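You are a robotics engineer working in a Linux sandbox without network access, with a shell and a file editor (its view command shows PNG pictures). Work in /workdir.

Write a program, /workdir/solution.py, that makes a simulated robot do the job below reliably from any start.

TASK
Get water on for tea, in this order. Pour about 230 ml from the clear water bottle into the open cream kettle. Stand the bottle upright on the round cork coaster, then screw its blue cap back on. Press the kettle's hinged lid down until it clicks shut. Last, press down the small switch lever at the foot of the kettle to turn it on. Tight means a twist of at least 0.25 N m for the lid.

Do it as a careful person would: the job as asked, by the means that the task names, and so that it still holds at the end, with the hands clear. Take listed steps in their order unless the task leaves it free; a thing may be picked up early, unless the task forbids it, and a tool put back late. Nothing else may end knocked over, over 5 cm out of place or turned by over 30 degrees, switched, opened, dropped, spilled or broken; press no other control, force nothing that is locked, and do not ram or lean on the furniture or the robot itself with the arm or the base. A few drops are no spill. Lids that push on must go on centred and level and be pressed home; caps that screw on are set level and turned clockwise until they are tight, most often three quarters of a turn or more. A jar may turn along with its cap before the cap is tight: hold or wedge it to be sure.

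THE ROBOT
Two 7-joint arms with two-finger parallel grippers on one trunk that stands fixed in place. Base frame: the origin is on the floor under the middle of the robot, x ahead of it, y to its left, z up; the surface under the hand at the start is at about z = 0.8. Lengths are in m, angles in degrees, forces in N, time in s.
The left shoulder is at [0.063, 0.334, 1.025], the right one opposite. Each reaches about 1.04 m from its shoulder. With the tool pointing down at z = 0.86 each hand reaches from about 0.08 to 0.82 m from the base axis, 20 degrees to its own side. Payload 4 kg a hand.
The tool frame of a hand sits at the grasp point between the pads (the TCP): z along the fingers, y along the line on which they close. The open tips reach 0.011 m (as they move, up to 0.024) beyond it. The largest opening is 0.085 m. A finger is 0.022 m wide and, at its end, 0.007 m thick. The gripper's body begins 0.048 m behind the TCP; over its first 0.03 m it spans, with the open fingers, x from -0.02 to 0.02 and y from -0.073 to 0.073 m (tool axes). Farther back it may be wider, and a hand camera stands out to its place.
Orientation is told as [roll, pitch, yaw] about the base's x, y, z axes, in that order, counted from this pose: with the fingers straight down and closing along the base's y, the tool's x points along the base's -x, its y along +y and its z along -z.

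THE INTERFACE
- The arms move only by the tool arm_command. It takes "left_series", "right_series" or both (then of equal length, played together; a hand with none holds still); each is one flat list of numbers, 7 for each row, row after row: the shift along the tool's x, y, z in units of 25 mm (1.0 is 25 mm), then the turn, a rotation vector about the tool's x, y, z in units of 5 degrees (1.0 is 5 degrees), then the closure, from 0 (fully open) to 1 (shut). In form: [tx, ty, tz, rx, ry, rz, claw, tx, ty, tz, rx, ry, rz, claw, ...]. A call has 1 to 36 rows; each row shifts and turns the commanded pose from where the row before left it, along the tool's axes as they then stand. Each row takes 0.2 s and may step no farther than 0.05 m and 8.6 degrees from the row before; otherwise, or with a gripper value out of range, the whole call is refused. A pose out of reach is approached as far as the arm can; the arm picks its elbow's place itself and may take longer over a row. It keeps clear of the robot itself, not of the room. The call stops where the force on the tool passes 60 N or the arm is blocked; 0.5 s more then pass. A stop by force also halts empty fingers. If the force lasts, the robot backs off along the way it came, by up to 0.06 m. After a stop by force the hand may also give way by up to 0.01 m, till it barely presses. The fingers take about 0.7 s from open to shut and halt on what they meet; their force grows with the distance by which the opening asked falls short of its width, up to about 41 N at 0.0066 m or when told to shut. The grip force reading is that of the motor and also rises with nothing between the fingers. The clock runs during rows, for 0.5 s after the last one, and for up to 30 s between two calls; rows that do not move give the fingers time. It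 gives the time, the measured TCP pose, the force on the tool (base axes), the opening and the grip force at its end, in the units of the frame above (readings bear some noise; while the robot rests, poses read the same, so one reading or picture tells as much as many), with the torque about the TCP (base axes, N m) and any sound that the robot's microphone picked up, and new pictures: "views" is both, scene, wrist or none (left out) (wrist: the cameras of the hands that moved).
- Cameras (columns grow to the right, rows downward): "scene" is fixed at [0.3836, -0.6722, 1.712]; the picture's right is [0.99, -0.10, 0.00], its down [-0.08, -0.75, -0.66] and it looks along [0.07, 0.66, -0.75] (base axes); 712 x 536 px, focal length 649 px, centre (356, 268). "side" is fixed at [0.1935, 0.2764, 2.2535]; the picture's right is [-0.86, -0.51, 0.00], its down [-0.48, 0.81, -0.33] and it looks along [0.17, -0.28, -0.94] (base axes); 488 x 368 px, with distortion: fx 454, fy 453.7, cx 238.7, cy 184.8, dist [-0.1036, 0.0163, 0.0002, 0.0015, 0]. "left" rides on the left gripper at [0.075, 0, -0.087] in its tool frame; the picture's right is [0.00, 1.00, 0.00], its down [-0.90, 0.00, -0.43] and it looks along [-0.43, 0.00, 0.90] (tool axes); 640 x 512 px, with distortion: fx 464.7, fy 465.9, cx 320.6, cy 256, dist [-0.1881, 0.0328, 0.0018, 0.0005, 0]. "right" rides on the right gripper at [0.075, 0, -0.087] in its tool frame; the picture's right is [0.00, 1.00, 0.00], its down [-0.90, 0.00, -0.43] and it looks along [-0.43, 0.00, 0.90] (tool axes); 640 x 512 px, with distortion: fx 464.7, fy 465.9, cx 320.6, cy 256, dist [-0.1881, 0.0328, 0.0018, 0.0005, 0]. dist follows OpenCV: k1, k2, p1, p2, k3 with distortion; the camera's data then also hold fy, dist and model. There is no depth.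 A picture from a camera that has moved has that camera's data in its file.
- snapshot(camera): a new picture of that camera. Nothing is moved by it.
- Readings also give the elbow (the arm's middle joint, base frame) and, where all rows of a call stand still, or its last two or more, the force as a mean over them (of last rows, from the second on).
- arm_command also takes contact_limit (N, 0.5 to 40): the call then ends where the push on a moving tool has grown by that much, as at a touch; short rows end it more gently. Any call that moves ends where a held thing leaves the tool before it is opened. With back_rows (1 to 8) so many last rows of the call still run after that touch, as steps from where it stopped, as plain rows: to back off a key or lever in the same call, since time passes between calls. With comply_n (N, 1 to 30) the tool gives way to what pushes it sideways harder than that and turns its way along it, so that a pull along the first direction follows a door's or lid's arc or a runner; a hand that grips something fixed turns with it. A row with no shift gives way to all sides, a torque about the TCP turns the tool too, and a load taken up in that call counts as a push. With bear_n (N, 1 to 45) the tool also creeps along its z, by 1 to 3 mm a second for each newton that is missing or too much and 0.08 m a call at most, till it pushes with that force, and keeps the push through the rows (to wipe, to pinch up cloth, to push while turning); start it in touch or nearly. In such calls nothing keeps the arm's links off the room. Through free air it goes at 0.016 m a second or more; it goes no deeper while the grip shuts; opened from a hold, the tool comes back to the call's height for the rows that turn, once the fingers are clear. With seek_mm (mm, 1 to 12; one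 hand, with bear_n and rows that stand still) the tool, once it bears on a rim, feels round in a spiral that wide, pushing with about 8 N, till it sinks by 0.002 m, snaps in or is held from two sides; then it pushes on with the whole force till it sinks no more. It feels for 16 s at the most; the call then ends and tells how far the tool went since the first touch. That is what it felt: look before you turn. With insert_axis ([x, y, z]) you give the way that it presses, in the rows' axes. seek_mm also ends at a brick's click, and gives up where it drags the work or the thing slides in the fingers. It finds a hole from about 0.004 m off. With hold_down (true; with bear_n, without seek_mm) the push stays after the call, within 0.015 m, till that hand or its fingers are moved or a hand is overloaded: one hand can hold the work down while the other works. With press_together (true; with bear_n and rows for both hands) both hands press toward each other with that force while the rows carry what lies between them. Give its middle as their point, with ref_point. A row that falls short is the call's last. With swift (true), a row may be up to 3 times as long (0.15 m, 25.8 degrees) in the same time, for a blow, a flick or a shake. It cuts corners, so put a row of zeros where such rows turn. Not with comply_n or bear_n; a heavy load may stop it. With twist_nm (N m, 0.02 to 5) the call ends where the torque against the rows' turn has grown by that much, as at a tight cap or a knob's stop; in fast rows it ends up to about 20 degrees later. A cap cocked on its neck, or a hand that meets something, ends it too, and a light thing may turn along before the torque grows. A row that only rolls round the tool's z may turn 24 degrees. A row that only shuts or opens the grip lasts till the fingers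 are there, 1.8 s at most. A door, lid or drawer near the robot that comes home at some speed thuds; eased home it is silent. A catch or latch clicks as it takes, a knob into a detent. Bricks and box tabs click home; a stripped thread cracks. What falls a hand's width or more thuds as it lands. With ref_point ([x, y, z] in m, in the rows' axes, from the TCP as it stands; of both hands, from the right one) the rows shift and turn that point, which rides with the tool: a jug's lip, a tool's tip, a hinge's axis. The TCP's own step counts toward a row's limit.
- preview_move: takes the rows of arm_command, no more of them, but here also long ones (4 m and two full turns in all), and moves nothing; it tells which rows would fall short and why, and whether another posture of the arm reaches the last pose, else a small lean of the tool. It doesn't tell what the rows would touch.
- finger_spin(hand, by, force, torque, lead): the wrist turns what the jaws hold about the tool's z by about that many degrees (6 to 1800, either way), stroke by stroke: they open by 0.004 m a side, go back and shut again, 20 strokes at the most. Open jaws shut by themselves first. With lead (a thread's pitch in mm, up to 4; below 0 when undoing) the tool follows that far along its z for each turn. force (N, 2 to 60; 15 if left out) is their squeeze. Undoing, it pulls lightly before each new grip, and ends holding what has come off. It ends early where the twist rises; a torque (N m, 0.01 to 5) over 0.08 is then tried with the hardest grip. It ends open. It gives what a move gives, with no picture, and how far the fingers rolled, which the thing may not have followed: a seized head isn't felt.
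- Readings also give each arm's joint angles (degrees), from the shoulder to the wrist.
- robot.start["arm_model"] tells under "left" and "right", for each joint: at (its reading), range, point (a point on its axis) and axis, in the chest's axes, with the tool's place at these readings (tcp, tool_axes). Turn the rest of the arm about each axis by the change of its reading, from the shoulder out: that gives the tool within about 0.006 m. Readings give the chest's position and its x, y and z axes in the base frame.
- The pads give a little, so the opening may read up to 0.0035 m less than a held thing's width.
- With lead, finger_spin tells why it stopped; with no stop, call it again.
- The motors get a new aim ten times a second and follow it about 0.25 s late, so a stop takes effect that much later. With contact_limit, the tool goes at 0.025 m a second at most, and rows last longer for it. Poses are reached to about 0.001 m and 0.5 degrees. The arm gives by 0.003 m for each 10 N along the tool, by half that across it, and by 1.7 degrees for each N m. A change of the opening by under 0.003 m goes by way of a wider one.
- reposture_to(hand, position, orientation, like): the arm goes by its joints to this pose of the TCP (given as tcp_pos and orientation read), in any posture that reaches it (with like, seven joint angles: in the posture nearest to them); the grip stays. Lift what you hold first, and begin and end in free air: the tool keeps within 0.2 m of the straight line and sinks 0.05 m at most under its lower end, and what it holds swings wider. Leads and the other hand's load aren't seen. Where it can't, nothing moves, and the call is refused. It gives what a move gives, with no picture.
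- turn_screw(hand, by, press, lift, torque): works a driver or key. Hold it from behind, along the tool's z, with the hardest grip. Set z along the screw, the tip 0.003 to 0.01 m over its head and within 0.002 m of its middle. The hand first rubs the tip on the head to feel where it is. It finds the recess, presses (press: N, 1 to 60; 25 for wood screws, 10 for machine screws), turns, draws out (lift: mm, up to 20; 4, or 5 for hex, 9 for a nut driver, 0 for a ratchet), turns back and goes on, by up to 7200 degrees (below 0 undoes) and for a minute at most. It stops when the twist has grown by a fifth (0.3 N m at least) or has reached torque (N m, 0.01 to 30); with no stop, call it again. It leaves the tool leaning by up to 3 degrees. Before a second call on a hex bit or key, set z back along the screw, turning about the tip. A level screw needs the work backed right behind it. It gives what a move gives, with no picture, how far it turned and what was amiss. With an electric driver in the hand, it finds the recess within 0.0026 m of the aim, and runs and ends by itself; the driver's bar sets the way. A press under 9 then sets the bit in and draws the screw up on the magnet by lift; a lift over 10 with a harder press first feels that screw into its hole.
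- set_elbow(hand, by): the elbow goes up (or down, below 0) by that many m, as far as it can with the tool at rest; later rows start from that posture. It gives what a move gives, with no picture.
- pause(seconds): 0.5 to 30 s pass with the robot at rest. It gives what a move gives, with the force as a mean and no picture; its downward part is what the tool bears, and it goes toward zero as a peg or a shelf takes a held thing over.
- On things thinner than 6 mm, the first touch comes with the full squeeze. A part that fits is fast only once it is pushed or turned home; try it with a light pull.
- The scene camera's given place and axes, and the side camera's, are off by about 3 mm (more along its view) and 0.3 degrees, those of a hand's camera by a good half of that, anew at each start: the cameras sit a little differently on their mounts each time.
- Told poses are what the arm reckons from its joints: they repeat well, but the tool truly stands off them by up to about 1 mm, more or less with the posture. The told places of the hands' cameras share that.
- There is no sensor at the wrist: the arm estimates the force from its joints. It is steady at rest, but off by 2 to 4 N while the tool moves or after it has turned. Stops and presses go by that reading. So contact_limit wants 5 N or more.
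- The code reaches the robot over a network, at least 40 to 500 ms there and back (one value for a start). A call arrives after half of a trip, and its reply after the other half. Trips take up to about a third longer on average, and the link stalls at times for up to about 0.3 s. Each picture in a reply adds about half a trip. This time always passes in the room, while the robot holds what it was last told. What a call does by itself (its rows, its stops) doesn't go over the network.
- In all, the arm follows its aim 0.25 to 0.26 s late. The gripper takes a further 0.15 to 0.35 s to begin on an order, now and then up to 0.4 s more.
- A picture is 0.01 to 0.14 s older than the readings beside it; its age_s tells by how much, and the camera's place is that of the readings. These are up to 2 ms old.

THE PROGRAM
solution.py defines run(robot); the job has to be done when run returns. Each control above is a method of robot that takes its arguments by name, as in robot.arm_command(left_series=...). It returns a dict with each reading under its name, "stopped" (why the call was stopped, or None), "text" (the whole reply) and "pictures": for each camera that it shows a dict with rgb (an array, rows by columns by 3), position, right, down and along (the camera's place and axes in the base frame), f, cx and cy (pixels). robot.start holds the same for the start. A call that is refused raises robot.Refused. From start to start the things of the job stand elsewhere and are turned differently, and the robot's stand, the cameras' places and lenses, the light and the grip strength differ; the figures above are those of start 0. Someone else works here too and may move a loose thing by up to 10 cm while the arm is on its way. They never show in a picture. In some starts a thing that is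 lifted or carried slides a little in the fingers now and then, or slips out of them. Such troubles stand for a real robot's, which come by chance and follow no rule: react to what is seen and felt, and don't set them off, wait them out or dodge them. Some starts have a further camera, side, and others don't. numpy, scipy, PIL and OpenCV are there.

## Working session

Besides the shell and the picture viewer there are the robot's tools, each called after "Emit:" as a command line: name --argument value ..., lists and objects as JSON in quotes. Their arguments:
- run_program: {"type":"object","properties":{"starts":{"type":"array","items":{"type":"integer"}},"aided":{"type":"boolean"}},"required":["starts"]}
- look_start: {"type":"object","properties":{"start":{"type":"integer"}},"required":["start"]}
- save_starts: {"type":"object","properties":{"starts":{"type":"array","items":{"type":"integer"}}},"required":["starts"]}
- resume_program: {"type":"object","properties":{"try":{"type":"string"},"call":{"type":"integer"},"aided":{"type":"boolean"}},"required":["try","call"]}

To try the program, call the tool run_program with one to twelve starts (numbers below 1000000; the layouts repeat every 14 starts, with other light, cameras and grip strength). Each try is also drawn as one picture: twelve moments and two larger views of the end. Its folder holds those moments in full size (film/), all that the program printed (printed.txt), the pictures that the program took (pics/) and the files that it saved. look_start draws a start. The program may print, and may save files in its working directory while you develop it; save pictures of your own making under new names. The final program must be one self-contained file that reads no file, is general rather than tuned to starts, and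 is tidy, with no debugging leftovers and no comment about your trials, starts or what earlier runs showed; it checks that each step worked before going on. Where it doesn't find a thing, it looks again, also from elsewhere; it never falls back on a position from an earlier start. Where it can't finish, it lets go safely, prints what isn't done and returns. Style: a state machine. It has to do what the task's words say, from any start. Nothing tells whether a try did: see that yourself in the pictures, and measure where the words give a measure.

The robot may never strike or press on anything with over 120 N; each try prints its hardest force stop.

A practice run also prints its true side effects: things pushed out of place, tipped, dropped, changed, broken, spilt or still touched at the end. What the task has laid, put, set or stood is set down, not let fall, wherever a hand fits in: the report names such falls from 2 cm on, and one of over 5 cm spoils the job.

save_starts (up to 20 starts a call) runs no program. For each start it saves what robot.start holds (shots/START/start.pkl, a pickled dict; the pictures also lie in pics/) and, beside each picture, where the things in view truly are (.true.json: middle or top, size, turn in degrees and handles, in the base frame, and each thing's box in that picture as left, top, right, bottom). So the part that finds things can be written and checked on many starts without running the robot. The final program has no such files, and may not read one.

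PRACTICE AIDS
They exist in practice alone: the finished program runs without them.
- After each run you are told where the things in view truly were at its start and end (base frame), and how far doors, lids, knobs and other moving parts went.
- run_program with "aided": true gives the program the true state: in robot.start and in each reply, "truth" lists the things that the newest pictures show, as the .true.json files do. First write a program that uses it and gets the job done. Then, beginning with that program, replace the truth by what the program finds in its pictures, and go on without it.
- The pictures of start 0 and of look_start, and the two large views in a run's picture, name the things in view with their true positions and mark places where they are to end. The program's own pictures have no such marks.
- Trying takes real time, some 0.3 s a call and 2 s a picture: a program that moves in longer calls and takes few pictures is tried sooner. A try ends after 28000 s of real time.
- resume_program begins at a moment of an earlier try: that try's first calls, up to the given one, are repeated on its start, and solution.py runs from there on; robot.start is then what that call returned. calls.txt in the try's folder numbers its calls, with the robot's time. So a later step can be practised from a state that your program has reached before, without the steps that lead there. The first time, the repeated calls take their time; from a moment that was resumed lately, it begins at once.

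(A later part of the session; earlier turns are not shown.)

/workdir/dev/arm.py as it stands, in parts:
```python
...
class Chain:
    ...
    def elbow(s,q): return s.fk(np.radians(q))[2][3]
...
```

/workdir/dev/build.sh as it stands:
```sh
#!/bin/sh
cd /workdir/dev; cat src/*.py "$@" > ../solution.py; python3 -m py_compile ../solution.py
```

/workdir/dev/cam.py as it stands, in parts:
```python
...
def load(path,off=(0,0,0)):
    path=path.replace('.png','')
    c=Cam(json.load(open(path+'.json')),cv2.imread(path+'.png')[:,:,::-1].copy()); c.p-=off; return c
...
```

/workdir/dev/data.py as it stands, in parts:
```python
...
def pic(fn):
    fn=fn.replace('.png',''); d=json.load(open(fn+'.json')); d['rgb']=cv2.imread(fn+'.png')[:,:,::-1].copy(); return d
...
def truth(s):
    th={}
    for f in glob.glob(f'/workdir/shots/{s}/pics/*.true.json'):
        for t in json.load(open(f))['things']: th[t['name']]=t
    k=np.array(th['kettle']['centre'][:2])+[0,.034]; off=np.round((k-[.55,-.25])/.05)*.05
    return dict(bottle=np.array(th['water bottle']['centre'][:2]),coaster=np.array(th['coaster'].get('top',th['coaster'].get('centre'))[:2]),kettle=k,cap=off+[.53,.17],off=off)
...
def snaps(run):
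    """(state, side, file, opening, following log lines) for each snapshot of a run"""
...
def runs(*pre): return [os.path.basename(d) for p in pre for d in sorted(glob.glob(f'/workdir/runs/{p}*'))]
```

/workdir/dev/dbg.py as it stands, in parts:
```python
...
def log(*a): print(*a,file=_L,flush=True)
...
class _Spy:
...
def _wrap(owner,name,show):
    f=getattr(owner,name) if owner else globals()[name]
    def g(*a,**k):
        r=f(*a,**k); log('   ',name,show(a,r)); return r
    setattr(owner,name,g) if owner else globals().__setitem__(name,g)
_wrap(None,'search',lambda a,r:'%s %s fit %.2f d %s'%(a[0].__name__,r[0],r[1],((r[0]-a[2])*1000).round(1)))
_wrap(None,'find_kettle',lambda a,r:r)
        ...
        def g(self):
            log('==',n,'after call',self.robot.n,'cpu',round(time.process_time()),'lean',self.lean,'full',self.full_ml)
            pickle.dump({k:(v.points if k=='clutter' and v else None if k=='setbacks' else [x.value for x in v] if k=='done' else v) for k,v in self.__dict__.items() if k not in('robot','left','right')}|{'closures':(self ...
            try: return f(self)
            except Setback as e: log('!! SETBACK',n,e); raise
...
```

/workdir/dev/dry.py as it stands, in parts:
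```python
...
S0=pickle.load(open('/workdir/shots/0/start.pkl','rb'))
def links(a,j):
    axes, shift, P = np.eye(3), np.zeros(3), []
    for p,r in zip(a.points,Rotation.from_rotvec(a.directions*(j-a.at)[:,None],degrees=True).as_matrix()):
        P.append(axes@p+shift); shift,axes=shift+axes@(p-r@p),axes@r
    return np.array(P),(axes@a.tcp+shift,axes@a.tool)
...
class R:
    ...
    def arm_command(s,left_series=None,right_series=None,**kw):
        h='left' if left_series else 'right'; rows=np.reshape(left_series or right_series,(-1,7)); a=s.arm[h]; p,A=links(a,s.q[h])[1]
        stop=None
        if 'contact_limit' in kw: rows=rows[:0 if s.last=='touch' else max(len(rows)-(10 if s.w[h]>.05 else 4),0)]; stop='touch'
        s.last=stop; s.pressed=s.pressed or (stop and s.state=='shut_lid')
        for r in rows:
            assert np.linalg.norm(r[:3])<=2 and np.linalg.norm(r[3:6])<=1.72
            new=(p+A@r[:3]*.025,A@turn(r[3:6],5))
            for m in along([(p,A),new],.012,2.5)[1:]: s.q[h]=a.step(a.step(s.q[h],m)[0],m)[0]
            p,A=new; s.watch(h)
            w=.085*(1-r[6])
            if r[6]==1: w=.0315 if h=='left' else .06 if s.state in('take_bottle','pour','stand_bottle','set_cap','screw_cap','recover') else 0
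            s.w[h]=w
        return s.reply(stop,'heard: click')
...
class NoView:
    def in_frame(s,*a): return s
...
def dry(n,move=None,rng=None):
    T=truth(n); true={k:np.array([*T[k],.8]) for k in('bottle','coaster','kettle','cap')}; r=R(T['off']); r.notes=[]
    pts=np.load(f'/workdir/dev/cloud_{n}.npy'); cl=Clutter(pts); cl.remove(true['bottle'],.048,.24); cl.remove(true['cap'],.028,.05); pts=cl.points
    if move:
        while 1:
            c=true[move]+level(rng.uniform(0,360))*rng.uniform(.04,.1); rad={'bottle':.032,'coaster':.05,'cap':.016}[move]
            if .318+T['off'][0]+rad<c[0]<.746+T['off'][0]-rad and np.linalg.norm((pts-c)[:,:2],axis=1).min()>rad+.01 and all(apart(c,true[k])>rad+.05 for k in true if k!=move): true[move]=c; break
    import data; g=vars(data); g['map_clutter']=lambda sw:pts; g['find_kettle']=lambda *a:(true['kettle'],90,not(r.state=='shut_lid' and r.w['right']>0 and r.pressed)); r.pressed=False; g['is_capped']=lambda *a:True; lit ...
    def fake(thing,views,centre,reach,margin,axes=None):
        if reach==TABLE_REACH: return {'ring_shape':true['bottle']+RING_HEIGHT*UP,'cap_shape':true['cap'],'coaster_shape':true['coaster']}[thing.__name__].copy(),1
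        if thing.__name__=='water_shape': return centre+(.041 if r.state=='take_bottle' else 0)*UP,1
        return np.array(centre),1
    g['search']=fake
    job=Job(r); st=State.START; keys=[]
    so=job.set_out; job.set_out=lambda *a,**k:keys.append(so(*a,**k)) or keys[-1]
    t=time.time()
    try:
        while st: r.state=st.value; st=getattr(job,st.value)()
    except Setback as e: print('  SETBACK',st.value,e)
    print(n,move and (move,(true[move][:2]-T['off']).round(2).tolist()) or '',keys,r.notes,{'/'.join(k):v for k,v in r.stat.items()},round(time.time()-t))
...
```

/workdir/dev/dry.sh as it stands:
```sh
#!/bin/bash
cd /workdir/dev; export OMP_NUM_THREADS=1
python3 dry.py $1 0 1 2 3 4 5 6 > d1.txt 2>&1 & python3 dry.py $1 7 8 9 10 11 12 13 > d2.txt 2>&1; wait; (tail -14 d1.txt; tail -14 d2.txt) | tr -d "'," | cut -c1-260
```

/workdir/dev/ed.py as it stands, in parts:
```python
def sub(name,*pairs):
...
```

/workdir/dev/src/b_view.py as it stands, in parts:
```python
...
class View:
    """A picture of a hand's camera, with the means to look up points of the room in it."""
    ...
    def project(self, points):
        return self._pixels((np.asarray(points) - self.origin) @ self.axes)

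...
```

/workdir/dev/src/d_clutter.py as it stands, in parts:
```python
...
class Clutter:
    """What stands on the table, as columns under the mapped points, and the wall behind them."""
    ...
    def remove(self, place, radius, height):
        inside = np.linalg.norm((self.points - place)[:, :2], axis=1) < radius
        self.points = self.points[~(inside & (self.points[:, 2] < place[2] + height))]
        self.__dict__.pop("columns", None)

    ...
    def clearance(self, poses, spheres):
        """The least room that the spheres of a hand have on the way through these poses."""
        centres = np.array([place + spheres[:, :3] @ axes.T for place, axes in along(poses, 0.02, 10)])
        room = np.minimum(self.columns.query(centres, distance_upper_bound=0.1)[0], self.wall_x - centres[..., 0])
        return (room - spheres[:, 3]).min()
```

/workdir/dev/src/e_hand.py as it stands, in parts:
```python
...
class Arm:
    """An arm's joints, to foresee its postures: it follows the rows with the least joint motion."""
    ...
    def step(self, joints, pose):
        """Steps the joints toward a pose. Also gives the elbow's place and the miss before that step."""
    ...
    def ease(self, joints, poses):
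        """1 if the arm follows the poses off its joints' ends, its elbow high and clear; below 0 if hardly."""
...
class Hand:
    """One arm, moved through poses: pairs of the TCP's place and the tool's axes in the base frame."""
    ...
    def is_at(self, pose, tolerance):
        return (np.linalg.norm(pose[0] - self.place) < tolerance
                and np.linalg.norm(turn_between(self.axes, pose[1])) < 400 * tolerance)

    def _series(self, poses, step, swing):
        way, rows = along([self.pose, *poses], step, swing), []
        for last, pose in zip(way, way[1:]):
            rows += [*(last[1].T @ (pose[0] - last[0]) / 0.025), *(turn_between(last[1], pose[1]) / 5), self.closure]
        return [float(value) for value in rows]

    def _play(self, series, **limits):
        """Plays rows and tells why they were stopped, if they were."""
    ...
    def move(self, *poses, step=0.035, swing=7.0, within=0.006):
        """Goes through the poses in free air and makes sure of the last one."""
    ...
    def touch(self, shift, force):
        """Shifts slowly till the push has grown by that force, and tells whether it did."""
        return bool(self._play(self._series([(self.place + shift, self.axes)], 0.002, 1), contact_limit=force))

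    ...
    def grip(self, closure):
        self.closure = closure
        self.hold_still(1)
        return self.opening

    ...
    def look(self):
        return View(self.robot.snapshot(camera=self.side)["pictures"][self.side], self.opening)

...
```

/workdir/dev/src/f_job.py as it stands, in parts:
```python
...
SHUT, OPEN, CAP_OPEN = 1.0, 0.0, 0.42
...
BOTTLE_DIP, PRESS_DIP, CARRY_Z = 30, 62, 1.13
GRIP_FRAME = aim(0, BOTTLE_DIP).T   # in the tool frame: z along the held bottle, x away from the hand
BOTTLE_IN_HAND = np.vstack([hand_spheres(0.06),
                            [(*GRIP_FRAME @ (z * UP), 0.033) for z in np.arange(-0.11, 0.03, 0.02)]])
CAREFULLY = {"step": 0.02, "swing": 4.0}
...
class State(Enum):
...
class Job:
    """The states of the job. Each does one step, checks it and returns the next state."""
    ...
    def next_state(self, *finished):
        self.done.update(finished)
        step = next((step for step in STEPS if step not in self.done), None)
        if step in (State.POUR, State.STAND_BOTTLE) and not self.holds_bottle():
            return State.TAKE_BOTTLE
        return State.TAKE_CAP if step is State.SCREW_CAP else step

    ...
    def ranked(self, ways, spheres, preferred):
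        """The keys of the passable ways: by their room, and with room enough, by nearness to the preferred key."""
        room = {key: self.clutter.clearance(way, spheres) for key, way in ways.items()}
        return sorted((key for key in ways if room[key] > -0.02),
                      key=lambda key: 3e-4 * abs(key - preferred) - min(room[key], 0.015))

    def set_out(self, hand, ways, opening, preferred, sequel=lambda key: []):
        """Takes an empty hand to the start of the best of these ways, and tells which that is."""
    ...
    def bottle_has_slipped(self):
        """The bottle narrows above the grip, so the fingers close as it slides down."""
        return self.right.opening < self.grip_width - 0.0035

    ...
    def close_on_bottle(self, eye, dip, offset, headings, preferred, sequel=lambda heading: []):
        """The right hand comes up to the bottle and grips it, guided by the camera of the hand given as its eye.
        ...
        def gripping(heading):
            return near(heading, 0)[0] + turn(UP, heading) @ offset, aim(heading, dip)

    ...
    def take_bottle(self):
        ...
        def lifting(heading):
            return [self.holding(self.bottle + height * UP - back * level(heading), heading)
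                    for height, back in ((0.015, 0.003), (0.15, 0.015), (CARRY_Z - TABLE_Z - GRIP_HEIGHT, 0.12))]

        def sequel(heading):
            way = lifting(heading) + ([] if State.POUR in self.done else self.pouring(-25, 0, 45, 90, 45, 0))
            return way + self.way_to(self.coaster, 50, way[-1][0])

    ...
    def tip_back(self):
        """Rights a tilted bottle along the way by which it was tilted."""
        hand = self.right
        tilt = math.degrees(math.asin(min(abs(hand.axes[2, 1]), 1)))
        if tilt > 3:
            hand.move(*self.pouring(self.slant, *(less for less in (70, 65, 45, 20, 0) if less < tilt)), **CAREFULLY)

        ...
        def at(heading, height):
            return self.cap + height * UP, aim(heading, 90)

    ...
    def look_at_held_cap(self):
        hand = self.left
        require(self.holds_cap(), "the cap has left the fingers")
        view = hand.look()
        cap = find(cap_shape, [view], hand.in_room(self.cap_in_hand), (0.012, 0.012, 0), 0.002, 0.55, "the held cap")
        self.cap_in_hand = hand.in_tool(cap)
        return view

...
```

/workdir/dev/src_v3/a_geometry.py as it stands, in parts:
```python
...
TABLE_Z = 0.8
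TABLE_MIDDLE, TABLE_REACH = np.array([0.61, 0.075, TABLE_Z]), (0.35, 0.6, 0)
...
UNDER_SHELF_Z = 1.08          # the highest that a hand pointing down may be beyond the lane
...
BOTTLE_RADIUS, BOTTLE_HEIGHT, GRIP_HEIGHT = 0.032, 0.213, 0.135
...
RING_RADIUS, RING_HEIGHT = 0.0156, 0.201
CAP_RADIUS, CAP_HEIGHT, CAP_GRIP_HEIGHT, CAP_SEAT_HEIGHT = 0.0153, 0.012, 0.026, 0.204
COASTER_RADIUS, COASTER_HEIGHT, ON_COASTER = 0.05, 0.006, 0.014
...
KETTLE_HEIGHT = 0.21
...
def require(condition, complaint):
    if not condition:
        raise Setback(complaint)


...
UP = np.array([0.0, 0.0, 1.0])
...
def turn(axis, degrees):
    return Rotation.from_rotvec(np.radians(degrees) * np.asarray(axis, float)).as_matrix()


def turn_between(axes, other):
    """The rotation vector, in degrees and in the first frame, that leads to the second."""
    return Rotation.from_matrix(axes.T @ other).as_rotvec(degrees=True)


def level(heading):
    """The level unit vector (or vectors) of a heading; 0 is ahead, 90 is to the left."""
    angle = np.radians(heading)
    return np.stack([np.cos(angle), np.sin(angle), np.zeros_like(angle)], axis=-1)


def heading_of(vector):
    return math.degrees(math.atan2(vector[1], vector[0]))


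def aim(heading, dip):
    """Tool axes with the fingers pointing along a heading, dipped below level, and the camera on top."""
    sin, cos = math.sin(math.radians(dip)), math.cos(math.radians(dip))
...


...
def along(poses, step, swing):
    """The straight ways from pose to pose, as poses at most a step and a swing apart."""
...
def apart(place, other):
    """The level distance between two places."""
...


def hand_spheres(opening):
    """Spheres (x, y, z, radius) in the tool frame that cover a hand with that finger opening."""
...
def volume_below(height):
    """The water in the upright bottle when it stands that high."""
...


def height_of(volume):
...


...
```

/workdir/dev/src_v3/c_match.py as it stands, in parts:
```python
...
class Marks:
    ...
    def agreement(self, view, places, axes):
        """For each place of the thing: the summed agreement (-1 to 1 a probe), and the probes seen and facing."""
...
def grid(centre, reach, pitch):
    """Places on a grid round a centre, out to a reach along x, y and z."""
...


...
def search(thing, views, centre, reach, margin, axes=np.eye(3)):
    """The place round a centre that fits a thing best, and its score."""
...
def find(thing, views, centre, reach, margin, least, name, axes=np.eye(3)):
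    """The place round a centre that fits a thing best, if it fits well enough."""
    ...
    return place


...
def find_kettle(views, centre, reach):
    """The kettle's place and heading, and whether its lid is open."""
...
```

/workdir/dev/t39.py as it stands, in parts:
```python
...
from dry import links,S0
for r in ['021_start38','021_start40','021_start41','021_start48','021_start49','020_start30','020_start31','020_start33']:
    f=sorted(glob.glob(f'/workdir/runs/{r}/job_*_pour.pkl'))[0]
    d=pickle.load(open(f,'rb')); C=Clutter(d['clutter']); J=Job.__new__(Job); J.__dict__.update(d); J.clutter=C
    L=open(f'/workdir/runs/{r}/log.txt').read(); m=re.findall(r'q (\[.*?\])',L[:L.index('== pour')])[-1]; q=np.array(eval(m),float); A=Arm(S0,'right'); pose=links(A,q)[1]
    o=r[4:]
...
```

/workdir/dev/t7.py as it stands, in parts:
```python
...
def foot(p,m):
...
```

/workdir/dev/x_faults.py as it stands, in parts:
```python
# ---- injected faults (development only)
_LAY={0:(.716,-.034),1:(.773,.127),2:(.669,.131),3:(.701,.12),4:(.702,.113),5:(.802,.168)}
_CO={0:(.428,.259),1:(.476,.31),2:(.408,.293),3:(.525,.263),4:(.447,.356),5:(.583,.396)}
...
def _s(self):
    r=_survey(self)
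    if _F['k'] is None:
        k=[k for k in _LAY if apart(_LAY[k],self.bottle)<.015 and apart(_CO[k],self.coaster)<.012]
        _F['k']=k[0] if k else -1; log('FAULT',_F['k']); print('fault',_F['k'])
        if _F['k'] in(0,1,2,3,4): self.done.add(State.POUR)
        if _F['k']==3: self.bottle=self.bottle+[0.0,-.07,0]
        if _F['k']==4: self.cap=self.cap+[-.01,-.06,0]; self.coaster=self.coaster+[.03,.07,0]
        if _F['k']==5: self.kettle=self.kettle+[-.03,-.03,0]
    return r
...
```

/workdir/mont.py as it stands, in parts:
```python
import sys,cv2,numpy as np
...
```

```bash
cd /workdir/dev; cat ed.py; cat > e10.py <<'E'
from ed import sub
sub('a', "RING_RADIUS, RING_HEIGHT = 0.0156, 0.201\n", "RING_RADIUS, RING_HEIGHT, LABEL_TOP = 0.0156, 0.201, 0.12\n")
sub('c', ("def score(shape, views", "def grid(centre"), '''def votes(shape, view, places, axes):
    """How well a shape (a list of Marks) fits each place in one view, and how much of it is seen there."""
    fit_and_share = np.zeros((2, len(places)))
    pixels = view.project(places + axes @ shape[0].points[0].mean(axis=0))
    near = np.flatnonzero((np.abs(pixels - view.centre) < 1.3 * view.centre).all(axis=1))
    for chunk in np.array_split(near, len(near) // 4000 + 1) if len(near) else []:
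        counts = sum(marks.agreement(view, places[chunk], axes) for marks in shape)
        fit_and_share[:, chunk] = counts[:2] / np.maximum(counts[2], 1)
    return fit_and_share


def score(shape, views, places, axes=np.eye(3), doubt=0.0):
    """How well a shape fits each place in these views, from -1 to 1; few views count for less by the doubt."""
    fit, share = sum(votes(shape, view, np.atleast_2d(places), axes) for view in views)
    return fit / np.maximum(share + doubt, 0.7)


''',
("def find_bottle(views", "def find_kettle("), '''def spot(thing, views, height, margin, slack, least, name):
    """Roughly where a thing is on the table. The views do not quite agree, so each has some margins of slack."""
    places, shape = grid(TABLE_MIDDLE, TABLE_REACH, margin), thing(margin)
    rows, window = len(np.unique(places[:, 1])), (2 * slack + 1, 2 * slack + 1)
    tallies = [votes(shape, view, places + height * UP, np.eye(3)).reshape(2, rows, -1) for view in views]
    scores = sum(cv2.dilate(fit, np.ones(window)) for fit, _ in tallies)
    scores /= sum(share for _, share in tallies) + 0.135 * len(views)
    best = cv2.blur(scores, window).argmax()
    require(scores.flat[best] > least, f"{name} is not to be seen")
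    return places[best]


def find_bottle(view, foot, reach):
    ring = find(ring_shape, [view], foot + RING_HEIGHT * UP, (reach, reach, 0), 0.003, 0.3, "the bottle")
    return ring - RING_HEIGHT * UP


def find_held_ring(view):
    """The held bottle's lean about the pads and its ring's height above them, from a view in the grip's frame."""
    fits = {lean: search(ring_shape, [view.in_frame(np.zeros(3), turn([0, 1, 0], lean))],
                         (RING_HEIGHT - GRIP_HEIGHT - 0.006) * UP, (0, 0.003, 0.012), 0.003)
            for lean in np.arange(-21, 22, 1.5)}
    lean = max(fits, key=lambda lean: fits[lean][1])
    require(fits[lean][1] > 0.25, "the held bottle is not to be seen")
    return np.array([lean, fits[lean][0][2]])


''')
sub('e', '''    def move(self, *poses, step=0.035, swing=7.0, within=0.006):''', '''    def move(self, *poses, step=0.035, swing=7.0, within=0.006, **limits):''',
'''stopped = self._play(self._series(poses, step, swing))
            require''', '''stopped = self._play(self._series(poses, step, swing), **limits)
            require''')
sub('f', '''CAREFULLY = {"step": 0.02, "swing": 4.0}
''', '''CAREFULLY = {"step": 0.02, "swing": 4.0}
FEELING = {"step": 0.015, "swing": 4.0, "contact_limit": 12}
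''',
"self.full_ml = self.grip_width = self.ring_in_grip = self.lean = self.slant = None",
"self.full_ml = self.slant = self.grip_width = self.ring_when_gripped = self.lean = self.slid = None",
("    def ranked(self", "    def set_out(self"), '''    def ranked(self, ways, spheres, preferred):
        """The keys of the passable ways: by their room, and with like room, by nearness to the preferred key."""
        room = {key: self.clutter.clearance(way, spheres) for key, way in ways.items()}
        return sorted((key for key in ways if room[key] > -0.01),
                      key=lambda key: (-min(room[key] // 0.004, 3), abs(key - preferred)))

''',
"hand_spheres(opening), preferred)[:5]", "hand_spheres(opening), preferred)[:8]",
("        if State.SCREW_CAP not in self.done:\n            self.coaster = find", "            self.clutter.remove(self.bottle, BOTTLE_RADIUS + 0.016"),
'''        if State.SCREW_CAP not in self.done:
            self.cap = spot(cap_shape, views, 0, 0.004, 1, 0.67, "the cap")
            self.bottle = spot(ring_shape, views, RING_HEIGHT + COASTER_HEIGHT / 2, 0.003, 2, 0.27, "the bottle")
            if self.coaster is None or apart(self.bottle, self.coaster) > COASTER_RADIUS + BOTTLE_RADIUS / 2:
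                self.coaster = spot(coaster_shape, views, 0, 0.006, 1, 0.45, "the coaster")
            self.bottle[2] += COASTER_HEIGHT * (apart(self.bottle, self.coaster) < COASTER_RADIUS)
            if apart(self.bottle, self.coaster) > ON_COASTER + 0.008:
                self.done.discard(State.STAND_BOTTLE)
''',
("        Returns that camera's views", "        hand = self.right\n        aside"), '''        Returns that camera's views, each in the frame of the bottle's foot.
        """
''',
("        sightings = []\n", "    def take_bottle("), '''        views = []
        for back in (0.07, 0.02, None):
            view = eye.look()
            seen = find_bottle(view, self.bottle, 0.03)
            require(apart(seen, self.bottle) < 0.02, "the bottle is no longer where it was")
            self.bottle = seen
            views.append(view.in_frame(seen, np.eye(3)))
            hand.move(near(heading, back) if back else gripping(heading), within=0.002, **FEELING)
        self.grip_width, self.lean, self.slid = hand.grip(SHUT), 0.0, 0.0
        require(0.052 < self.grip_width < 0.068, "the fingers did not close on the bottle")
        return views

    def in_grip(self, view):
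        return view.in_frame(self.right.place, self.right.axes @ GRIP_FRAME)

    def look_at_held_bottle(self):
        """Notes how far the bottle has turned and slid in the fingers. Gives the view, and the ring in the grip."""
        require(not self.bottle_has_slipped(), "the bottle has slipped")
        view = self.right.look()
        lean, height = ring = find_held_ring(self.in_grip(view))
        change = ring - self.ring_when_gripped
        self.lean, self.slid = np.where(np.abs(change) > (5, 0.005), change * (1, -1), 0)
        return view, turn([0, 1, 0], lean) @ (height * UP)

    def holding(self, foot, heading):
        """The pose of the right hand that has the held bottle upright with its foot there."""
        return foot + (GRIP_HEIGHT + self.slid) * UP, aim(heading, BOTTLE_DIP - self.lean)

''',
"        self.ring_in_grip, self.lean = (RING_HEIGHT - GRIP_HEIGHT) * UP, 0.0\n\n        def lifting", "        self.lean = self.slid = 0.0\n\n        def lifting",
("        sightings = self.close_on_bottle(", "    def tip_back("), '''        views = self.close_on_bottle(hand, BOTTLE_DIP, np.zeros(3), range(-20, 65, 5), 15, sequel)
        if self.full_ml is None:
            surface = find(water_shape, views[:2], (LABEL_TOP + 0.03) * UP, (0, 0, 0.03), 0.001, 0.3, "the water")
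            self.full_ml = volume_below(surface[2])
        self.ring_when_gripped = find_held_ring(self.in_grip(hand.look()))
        way = lifting(heading_of(hand.axes[:, 2]))
        hand.move(way[0], step=0.005)
        require(not self.bottle_has_slipped(), "the bottle did not come along")
        hand.move(*way[1:], **CAREFULLY)
        self.look_at_held_bottle()
        return self.next_state()

    def pouring(self, slant, *tilts):
        """Poses that tilt the bottle toward the kettle, at a slant to its spout, the mouth over it once water runs.

        At first the camera faces the kettle. Then the fingers lie along the tilt's axis, so that the bottle's
        weight cannot turn it between the pads.
        """
        heading, poses = self.kettle_heading - 180 + slant, []
        for tilt in tilts:
            place, axes = self.holding(-BOTTLE_HEIGHT * UP, heading + np.interp(tilt, [0, 45], [72, 90]))
            back = np.interp(tilt, [0, 45, 65], [0.17, 0.06, 0.018])
            height = KETTLE_HEIGHT + np.interp(tilt, [0, 45, 70, 88], [0.2, 0.165, 0.12, 0.1])
            tipped = turn(level(heading + 90), tilt)
            poses.append((self.kettle - back * level(heading) + height * UP + tipped @ place, tipped @ axes))
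        return poses

''',
"find(kettle_rim, [self.look_at_held_bottle()], self.kettle,", "view, _ = self.look_at_held_bottle()\n        find(kettle_rim, [view], self.kettle,",
''' 0.003, 0.35,
             "the kettle's rim", turn(UP, self.kettle_heading))''', ''' 0.003, 0.35, "the kettle's rim",
             turn(UP, self.kettle_heading))''',
("        view = self.look_at_held_bottle().in_frame(", "        return self.next_state(State.POUR)"), '''        view, ring = self.look_at_held_bottle()
        expected = (height_of(rest) - GRIP_HEIGHT - self.slid) * UP
        surface = find(water_shape, [self.in_grip(view)], expected, (0.03, 0.004, 0.02), 0.001, 0.48, "the water's rest")
        self.lean = math.degrees(math.atan2(*(ring - surface)[[0, 2]]))
''',
'''        slid = np.interp(self.grip_width - hand.opening, [0, 0.015, 0.03], [0, 0.035, 0.06])
''', '''        allowance = np.interp(self.grip_width - hand.opening, [0, 0.015, 0.03], [0.025, 0.06, 0.085])
''',
'''place[2] + slid + 0.03:
            hand.move((place + (slid + 0.025) * UP, axes)''', '''place[2] + allowance + 0.005:
            hand.move((place + allowance * UP, axes)''',
"hand.touch((place[2] - 0.025 - before) * UP, 6)", "hand.touch((min(place[2] - before, 0) - 0.03) * UP, 6)",
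("        before, self.coaster = self.coaster, find_coaster", "    def bring_over_coaster"), '''        seen = find(coaster_shape, [self.left.look()], self.coaster, (0.13, 0.13, 0), 0.006, 0.4, "the coaster")
        shift, self.coaster = apart(seen, self.coaster), seen
        return shift < 0.01

''',
"find_bottle([eye.look()], self.bottle, (0.03, 0.03, 0))", "find_bottle(eye.look(), self.bottle, 0.05)",
("        hand.grip(CAP_OPEN)\n        heading = self.set_out", "        require(0.027 <"), '''        def sequel(heading):
            return [at(heading, UNDER_SHELF_Z - TABLE_Z), *self.way_of_cap(heading)]

        hand.grip(CAP_OPEN)
        heading = self.set_out(hand, {heading: way(heading) for heading in range(-190, 130, 10)}, 0.05, -120, sequel)
        self.clutter.remove(self.bottle, BOTTLE_RADIUS + 0.002, BOTTLE_HEIGHT + 0.02)
        hand.move(way(heading)[1])
        for height in (0.13, 0.06, CAP_GRIP_HEIGHT, None):
            seen = find(cap_shape, [hand.look()], self.cap, (0.03, 0.03, 0), 0.004, 0.6, "the cap")
            require(apart(seen, self.cap) < 0.012, "the cap is no longer where it was")
            self.cap = seen
            if height or not hand.is_at(at(heading, CAP_GRIP_HEIGHT), 0.002):
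                hand.move(at(heading, height or CAP_GRIP_HEIGHT), within=0.0015, **FEELING)
''',
"        self.look_at_held_cap()\n        hand.move(at(heading, UNDER", "        hand.move(at(heading, UNDER",
("    def set_cap(self):", "        self.close_on_bottle(hand, 18"), '''    def way_of_cap(self, heading):
        """From above the cap's place, with the left hand at that heading, to above the bottle."""
        start, end = (np.array([*place[:2], UNDER_SHELF_Z]) for place in (self.cap, self.bottle))
        return [((start + end) / 2, aim((heading + CAPPING_HEADING) / 2, 90)),
                (end - 0.02 * level(CAPPING_HEADING), aim(CAPPING_HEADING, 90))]

    def set_cap(self):
        """The right hand holds the bottle, drawn back by what its grip pushed it; the left sets the cap on the neck."""
        hand, holder, axes = self.left, self.right, aim(CAPPING_HEADING, 90)
        hand.move(*self.way_of_cap(self.cap_heading), step=0.025)
''',
"find_bottle([hand.look()], self.bottle, (0.015, 0.015, 0))", "find_bottle(hand.look(), self.bottle, 0.015)",
"find_bottle([self.look_at_held_cap()], self.bottle, (0.015, 0.015, 0))", "find_bottle(self.look_at_held_cap(), self.bottle, 0.015)",
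"BOTTLE_DIP, PRESS_DIP, CARRY_Z = 30, 62, 1.13", "BOTTLE_DIP, PRESS_DIP, CAPPING_HEADING, CARRY_Z = 30, 62, 90, 1.13",
)
E
python3 e10.py; awk 'length>120{print FILENAME": "FNR": "length}' src/*.py; grep -n "ring_in_grip\|find_cap\|find_coaster\|GRIP_SIDE" src/*.py dbg.py dry.py | cut -c1-150
```

```text
def sub(name,*pairs):
    p='/workdir/dev/'+(name if name.endswith('.py') else {'a':'src/a_geometry.py','b':'src/b_view.py','c':'src/c_match.py','d':'src/d_clutter.py','e':'src/e_hand.py','f':'src/f_job.py'}[name]); s=open(p).read()
    for a,b in zip(pairs[::2],pairs[1::2]):
        if isinstance(a,tuple):
            i=s.index(a[0]); j=s.index(a[1],i+1) if a[1] else len(s); s=s[:i]+b+s[j:]
        else:
            assert s.count(a)==1,(s.count(a),a); s=s.replace(a,b)
    open(p,'w').write(s)
src/f_job.py: 251: 121
dbg.py:43:_wrap(Job,'look_at_held_bottle',lambda a,r:a[0].ring_in_grip*1000)
```

```bash
cd /workdir/dev; cat > e11.py <<'E'
from ed import sub
sub('f', '''0.001, 0.48, "the water's rest")''', '''0.001, 0.48, "the low water")''')
sub('dbg.py', "lambda a,r:a[0].ring_in_grip*1000)", "lambda a,r:(float(a[0].lean),round(float(a[0].slid)*1000,1),r[1]*1000))\n_wrap(None,'spot',lambda a,r:(a[6],r))\n_wrap(None,'find_held_ring',lambda a,r:r)",
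"_wrap(None,'search',lambda a,r:'%s %s fit %.2f d %s'%(a[0].__name__,r[0],r[1],((r[0]-a[2])*1000).round(1)))",
"""_search=search
def search(*a):
    r=_search(*a)
    if a[3][0] or a[0].__name__!='ring_shape': log('    search %s %s fit %.2f d %s'%(a[0].__name__,r[0],r[1],((r[0]-a[2])*1000).round(1)))
    return r""")
sub('dry.py', "    g['search']=fake\n", "    g['search']=fake; g['spot']=lambda t,*a:true[a[-1][4:]].copy(); g['find_held_ring']=lambda v:np.array([0,.066])\n", "(.041 if r.state", "(-.009 if r.state",
"if 'contact_limit' in kw:", "if 'contact_limit' in kw and kw['contact_limit']!=12:")
E
python3 e11.py; awk 'length>120{print FILENAME": "FNR": "length}' src/*.py; ./dry.sh -
cat > t42.py <<'E'
from data import *
import data
from multiprocessing import Pool
def one(r):
    cv2.setNumThreads(1)
    s=int(r.split('start')[1]); T=truth(s%14); S=[x for x in snaps(r) if x['state']=='survey']; out=[]
    for i in range(0,len(S)-9,10):
        V=[View(pic(x['file']),.085) for x in S[i:i+10]]; o=r+' %d'%(i//10); tr=S[i+9]['truth']
        for name,key,a in(('cap','lid0.03',(cap_shape,V,0,.004,1,.67)),('bottle','water bottle',(ring_shape,V,RING_HEIGHT+.003,.003,2,.27)),('coaster','coaster',(coaster_shape,V,0,.006,1,.45))):
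            t=tr[key][:2] if key in tr else T[name]
            try: o+=' %s %s'%(name[:3],((spot(*a,name)[:2]-t)*1000).round(0).astype(int).tolist())
            except Setback as e: o+=' '+str(e)
        out.append(o)
    return '\n'.join(out)
if __name__=='__main__':
    with Pool(2) as p:
        for o in p.imap(one,runs(*sys.argv[1:])): print(o,flush=True)
E
OMP_NUM_THREADS=1 timeout 400 python3 t42.py 021
```

```text
0  [-20 -190 50 -40] [take_br take_cl set_car] {screw_cap/r/joint: -2} 4
  SETBACK pour the right hand fell short of its aim
1  [15] [take_br] {} 1
2  [15 -120 50 -40] [take_br set_car] {} 4
3  [15 -190 40 -40] [take_br take_cl set_car] {set_cap/r/arms: -1} 4
4  [15 -120 50 -40] [take_br set_car] {} 3
  SETBACK take_bottle the right hand has no way there
5  [] [] {} 6
6  [15 -110 50 -40] [take_br set_car] {} 3
7  [15 -120 50 -40] [take_br] {} 4
8  [15 -120 50 -40] [take_br stand_l set_car] {} 3
9  [5 -190 50 -40] [take_br take_cl] {} 3
10  [15 -110 50 -40] [take_br] {} 2
11  [0 -110 50 -40] [take_br set_car] {} 3
12  [15 -120 50 -40] [take_br set_car] {} 3
13  [0 -110 50 -40] [take_br set_car] {} 3
021_start38 0 cap [0, 3] bot [-4, 0] coa [0, 2]
021_start39 0 cap [4, 1] bot [-5, 1] coa [-2, 1]
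021_start39 1 cap [4, 1] bot [-5, 1] coa [-2, 1]
021_start39 2 cap [4, 1] bot [-5, 1] coa [-2, 1]
021_start40 0 cap [-4, 1] bot [-3, 1] coa [0, 1]
021_start41 0 cap [-2, 1] bot [-6, 0] coa [-3, -2]
021_start42 0 cap [0, 5] bot [-4, 1] coa [2, 2]
021_start42 1 cap [-2, 1] bot [3, 3] coa [2, 2]
021_start42 2 cap [-2, 1] bot [3, 3] coa [2, 2]
021_start43 0 cap [0, -1] bot [-4, -1] coa [2, -1]
021_start43 1 cap [8, 19] bot [0, -1] coa [2, -1]
021_start43 2 cap [-2, -2] bot [0, -1] coa [2, -1]
021_start44 0 cap [0, -1] bot [-2, 1] coa [-2, 4]
021_start44 1 cap [1, 3] bot [-3, 2] coa [-2, 4]
021_start45 0 cap [0, 1] bot [-4, 0] coa [1, 4]
021_start45 1 cap [0, 1] bot [-4, 0] coa [1, 4]
021_start45 2 cap [0, 1] bot [-4, 0] coa [1, 4]
021_start46 0 cap [-2, 3] bot [-5, 1] coa [-5, 7]
021_start46 1 cap [-2, 3] bot [-2, 1] coa [-5, 1]
021_start46 2 cap [-2, 3] bot [1, 1] coa [-5, 7]
021_start46 3 cap [-2, 3] bot [-2, 1] coa [-5, 7]
021_start47 0 cap [0, 1] bot [-3, 3] coa [-3, 3]
021_start47 1 cap [0, 1] bot [-3, 3] coa [3, 3]
021_start47 2 cap [0, 1] bot [-6, 3] coa [3, 3]
021_start48 0 cap [2, -1] bot [-2, -2] coa [-1, -1]
021_start49 0 cap [0, 5] bot [-3, 2] coa [0, 1]
021_start49 1 cap [0, 5] bot [-3, 3] coa [0, 1]
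```

```bash
cd /workdir/dev; sed -i 's/\[0, 45\], \[72, 90\]/[0, 45], [75, 90]/' src/f_job.py; cat > t43.py <<'E'
from data import *
from dry import links,S0
for r in ['021_start38','021_start40','021_start41','021_start48','021_start49','020_start29','020_start30','020_start31','020_start33']:
    f=sorted(glob.glob(f'/workdir/runs/{r}/job_*_pour.pkl'))[0]
    d=pickle.load(open(f,'rb')); C=Clutter(d['clutter']); J=Job.__new__(Job); J.__dict__.update(d); J.clutter=C; J.lean=J.slid=0
    L=open(f'/workdir/runs/{r}/log.txt').read(); m=re.findall(r'q (\[.*?\])',L[:L.index('== pour')])[-1]; q=np.array(eval(m),float); A=Arm(S0,'right'); pose=links(A,q)[1]
    o=r[4:]+str(d['kettle'][:2].round(2))
    for sl in(-35,-25,-15,-5):
        way=J.pouring(sl,0,20,45,65,80,92); j=q; m=180
        for p in along([pose,*way],.02,4):
            j=A.step(A.step(j,p)[0],p)[0]; m=min(m,j[3])
        o+=' | %3.0f ease %.1f q4 %.0f'%(C.clearance(way,BOTTLE_IN_HAND)*1000,A.ease(q,[pose,*way]),m)
    print(o)
E
python3 t43.py; ./dry.sh -
```

```text
start38[ 0.65 -0.2 ] |  21 ease -1.6 q4 -111 |  19 ease 1.0 q4 34 |  13 ease 1.0 q4 56 |   5 ease 1.0 q4 72
start40[ 0.55 -0.15] |  18 ease 0.9 q4 20 |  18 ease 1.0 q4 46 |  19 ease 1.0 q4 63 |  23 ease 0.7 q4 77
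start41[ 0.6  -0.25] |  22 ease 1.0 q4 42 |  23 ease 1.0 q4 60 |  24 ease 1.0 q4 75 |  24 ease 0.8 q4 88
start48[ 0.6 -0.2] |  18 ease 1.0 q4 23 |  18 ease 1.0 q4 48 |  22 ease 1.0 q4 66 |  26 ease 1.0 q4 80
start49[ 0.55 -0.25] |  23 ease 1.0 q4 54 |  33 ease 0.7 q4 69 |  36 ease 0.2 q4 82 |  42 ease -0.0 q4 94
start29[ 0.65 -0.2 ] |  14 ease -1.2 q4 -112 |  14 ease 1.0 q4 33 |  12 ease 1.0 q4 55 |   4 ease 1.0 q4 72
start30[ 0.55 -0.2 ] |  19 ease 1.0 q4 44 |  19 ease 1.0 q4 61 |  16 ease 0.6 q4 75 |   8 ease 0.2 q4 88
start31[ 0.65 -0.25] |  16 ease 1.0 q4 20 |  14 ease 1.0 q4 48 |  16 ease 1.0 q4 66 |  19 ease 1.0 q4 81
start33[ 0.65 -0.15] |  18 ease -1.0 q4 7 |  16 ease 0.9 q4 17 |  10 ease 1.0 q4 42 | -20 ease 1.0 q4 42
0  [-20 -190 50 -40] [take_br take_cl set_car] {screw_cap/r/joint: -2} 5
  SETBACK pour the right hand fell short of its aim
1  [15] [take_br] {} 2
2  [15 -120 50 -40] [take_br set_car] {} 4
3  [15 -190 40 -40] [take_br take_cl set_car] {set_cap/r/arms: -1} 5
4  [15 -120 50 -40] [take_br set_car] {} 4
5  [15 -110 50 -40] [take_br] {} 4
6  [15 -110 50 -40] [take_br set_car] {} 4
7  [15 -120 50 -40] [take_br] {} 4
8  [15 -120 50 -40] [take_br stand_l set_car] {} 4
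9  [5 -190 50 -40] [take_br take_cl] {} 5
10  [15 -110 50 -40] [take_br] {} 4
11  [0 -110 50 -40] [take_br set_car] {} 4
12  [15 -120 50 -40] [take_br set_car] {} 4
13  [0 -110 50 -40] [take_br set_car] {} 4
```

```bash
cd /workdir/dev; cat > t44.py <<'E'
import dry
from data import *
cw=Job.carrying_way
def f(s,ways,p):
    k=cw(s,ways,p); print(k,s.right.joints.round(),{x:(round(s.clutter.clearance(w,BOTTLE_IN_HAND)*1000),round(s.right.arm.ease(s.right.joints,[s.right.pose,*w]),2)) for x,w in ways.items()},ways[k][0][0]); return k
Job.carrying_way=f
mv=Hand.move
def g(s,*p,**k):
    try: mv(s,*p,**k)
    except Setback: print('short',s.place,p[-1][0],s.joints.round(),turn_between(s.axes,p[-1][1]),len(p)); raise
Hand.move=g
dry.dry(1)
E
python3 t44.py
```

```text
-35 [ 22.  34. -41.  82. -92. -47.  94.] {-35: (12, np.float64(0.53)), -25: (10, 1.0), -15: (11, 1.0), -5: (17, np.float64(0.9))} [ 0.7475 -0.0607  1.132 ]
short [ 0.7356 -0.0659  1.1294] [ 0.7475 -0.0607  1.132 ] [  42.   67.  -23.    8.  -96. -102.  102.] [-0.3942 -0.2391  0.0267] 1
  SETBACK pour the right hand fell short of its aim
1  [15] ['take_br'] {} 2
```

```bash
cd /workdir/dev; python3 - <<'E'
from ed import sub
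sub('e','''            ease = min(ease, spare / 10, 2 - miss / 0.015, (elbow[2] - 1.05) / 0.2,
''','''            ease = min(ease, spare / 10, (joints[3] - 15) / 20, 2 - miss / 0.015, (elbow[2] - 1.05) / 0.2,
''', '''"""1 if the arm follows the poses off its joints' ends, its elbow high and clear; below 0 if hardly."""''',
'''"""1 if the arm follows the poses off its joints' ends, its elbow bent, high and clear; below 0 if hardly."""''')
E
awk 'length>120{print FILENAME": "FNR": "length}' src/*.py; for m in - bottle cap coaster; do ./dry.sh $m; done
```

```text
0  [-20 -190 50 -40] [take_br take_cl set_car] {screw_cap/r/joint: -2} 5
1  [15 -110 50 -40] [take_br] {} 4
2  [15 -120 50 -40] [take_br set_car] {} 4
3  [15 -190 40 -40] [take_br take_cl set_car] {set_cap/r/arms: -1} 5
4  [15 -120 50 -40] [take_br set_car] {} 5
5  [15 -110 50 -40] [take_br] {} 10
6  [15 -110 50 -40] [take_br set_car] {} 5
7  [15 -120 50 -40] [take_br] {} 4
8  [15 -120 50 -40] [take_br stand_l set_car] {} 4
9  [5 -190 50 -40] [take_br take_cl] {} 5
10  [15 -110 50 -40] [take_br] {} 5
11  [0 -110 50 -40] [take_br set_car] {} 4
12  [15 -120 50 -40] [take_br set_car] {} 3
13  [0 -110 50 -40] [take_br set_car] {} 4
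0 (bottle [0.67 -0.01]) [10 -190 50 -40] [take_br take_cl set_car] {screw_cap/r/joint: -2} 5
1 (bottle [0.68 0.02]) [0 -110 50 -40] [take_br] {} 4
2 (bottle [0.63 0.06]) [15 -120 50 -40] [take_br set_car] {} 4
3 (bottle [0.57 0.09]) [15 -190 40 -40] [take_br take_cl set_car] {set_cap/r/arms: -1} 5
4 (bottle [0.66 0.11]) [15 -120 50 -40] [take_br set_car] {} 4
5 (bottle [0.7 -0.03]) [-5 -110 50 -40] [take_br] {} 9
6 (bottle [0.64 0.07]) [-10 -110 50 -40] [take_br set_car] {} 4
7 (bottle [0.68 0.04]) [5 -120 50 -40] [take_br] {} 5
8 (bottle [0.59 0.08]) [15 -120 50 -40] [take_br stand_l set_car] {} 4
9 (bottle [0.69 -0.03]) [10 -190 50 -40] [take_br take_cl] {} 6
10 (bottle [0.63 0.08]) [15 -110 50 -40] [take_br] {} 5
11 (bottle [0.67 0.01]) [35 -110 50 -40] [take_br set_car] {} 4
12 (bottle [0.59 0.06]) [25 -120 50 -40] [take_br set_car] {} 5
13 (bottle [0.69 0.1]) [15 -110 50 -40] [take_br set_car] {} 4
0 (cap [0.58 0.1]) [-20 -130 50 -40] [take_br set_car] {take_cap/l/shelf: -5 screw_cap/r/joint: -2} 4
1 (cap [0.53 0.11]) [15 -130 50 -40] [take_br] {} 5
2 (cap [0.57 0.1]) [15 -130 50 -40] [take_br set_car] {take_cap/l/shelf: -4} 4
3 (cap [0.54 0.24]) [15 -150 40 -40] [take_br set_car] {set_cap/r/arms: -1} 5
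4 (cap [0.53 0.22]) [15 -140 50 -40] [take_br set_car] {} 5
5 (cap [0.56 0.08]) [15 -30 50 -40] [take_br] {} 11
6 (cap [0.55 0.08]) [15 -30 50 -40] [take_br set_car] {} 4
7 (cap [0.51 0.21]) [15 -120 50 -40] [take_br] {} 4
8 (cap [0.54 0.27]) [15 -160 50 -40] [take_br stand_l set_car] {} 5
9 (cap [0.47 0.18]) [5 -120 50 -40] [take_br] {} 5
10 (cap [0.56 0.09]) [15 -130 50 -40] [take_br] {take_cap/l/shelf: -1} 11
11 (cap [0.46 0.19]) [0 -120 50 -40] [take_br set_car] {} 4
12 (cap [0.45 0.18]) [15 -120 50 -40] [take_br set_car] {} 4
13 (cap [0.53 0.25]) [0 -150 50 -40] [take_br set_car] {} 4
0 (coaster [0.38 0.29]) [-20 -190 45 -40] [take_br take_cl set_car] {} 6
1 (coaster [0.44 0.33]) [15 -110 50 -40] [take_br set_car] {} 5
2 (coaster [0.45 0.26]) [15 -120 50 -40] [take_br set_car] {} 4
3 (coaster [0.43 0.34]) [15 -190 50 -40] [take_br take_cl] {stand_bottle/r/mast: -15} 6
4 (coaster [0.47 0.26]) [15 -120 50 -40] [take_br] {stand_bottle/r/mast: -12} 5
5 (coaster [0.42 0.24]) [15 -110 50 -40] [take_br] {screw_cap/r/mast: -12} 9
6 (coaster [0.47 0.25]) [15 -110 50 -40] [take_br] {stand_bottle/r/mast: -11} 4
7 (coaster [0.44 0.36]) [15 -120 50 -40] [take_br set_car] {} 4
8 (coaster [0.41 0.32]) [15 -120 50 -40] [take_br stand_l] {} 4
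9 (coaster [0.37 0.3]) [5 -190 50 -40] [take_br take_cl] {} 5
10 (coaster [0.44 0.28]) [15 -110 50 -40] [take_br] {} 5
11 (coaster [0.37 0.31]) [0 -110 50 -40] [take_br set_car] {} 4
12 (coaster [0.41 0.26]) [15 -120 50 -40] [take_br set_car] {} 3
13 (coaster [0.44 0.37]) [0 -110 50 -40] [take_br] {} 4
```

```bash
cd /workdir/dev; sed -i "s/^_LAY={0:(.716,-.034),1:(.773,.127),2:(.669,.131),/_LAY={1:(.773,.127),/; s/if _F\['k'\] in(0,1,2,3,4)/if _F['k'] in(1,4)/; s/<.015 and apart(_CO\[k\],self.coaster)<.012/<.015 and apart(_CO[k],self.coaster)<.014/" x_faults.py; ./build.sh dbg.py x_faults.py
```

```text
(no output)
```

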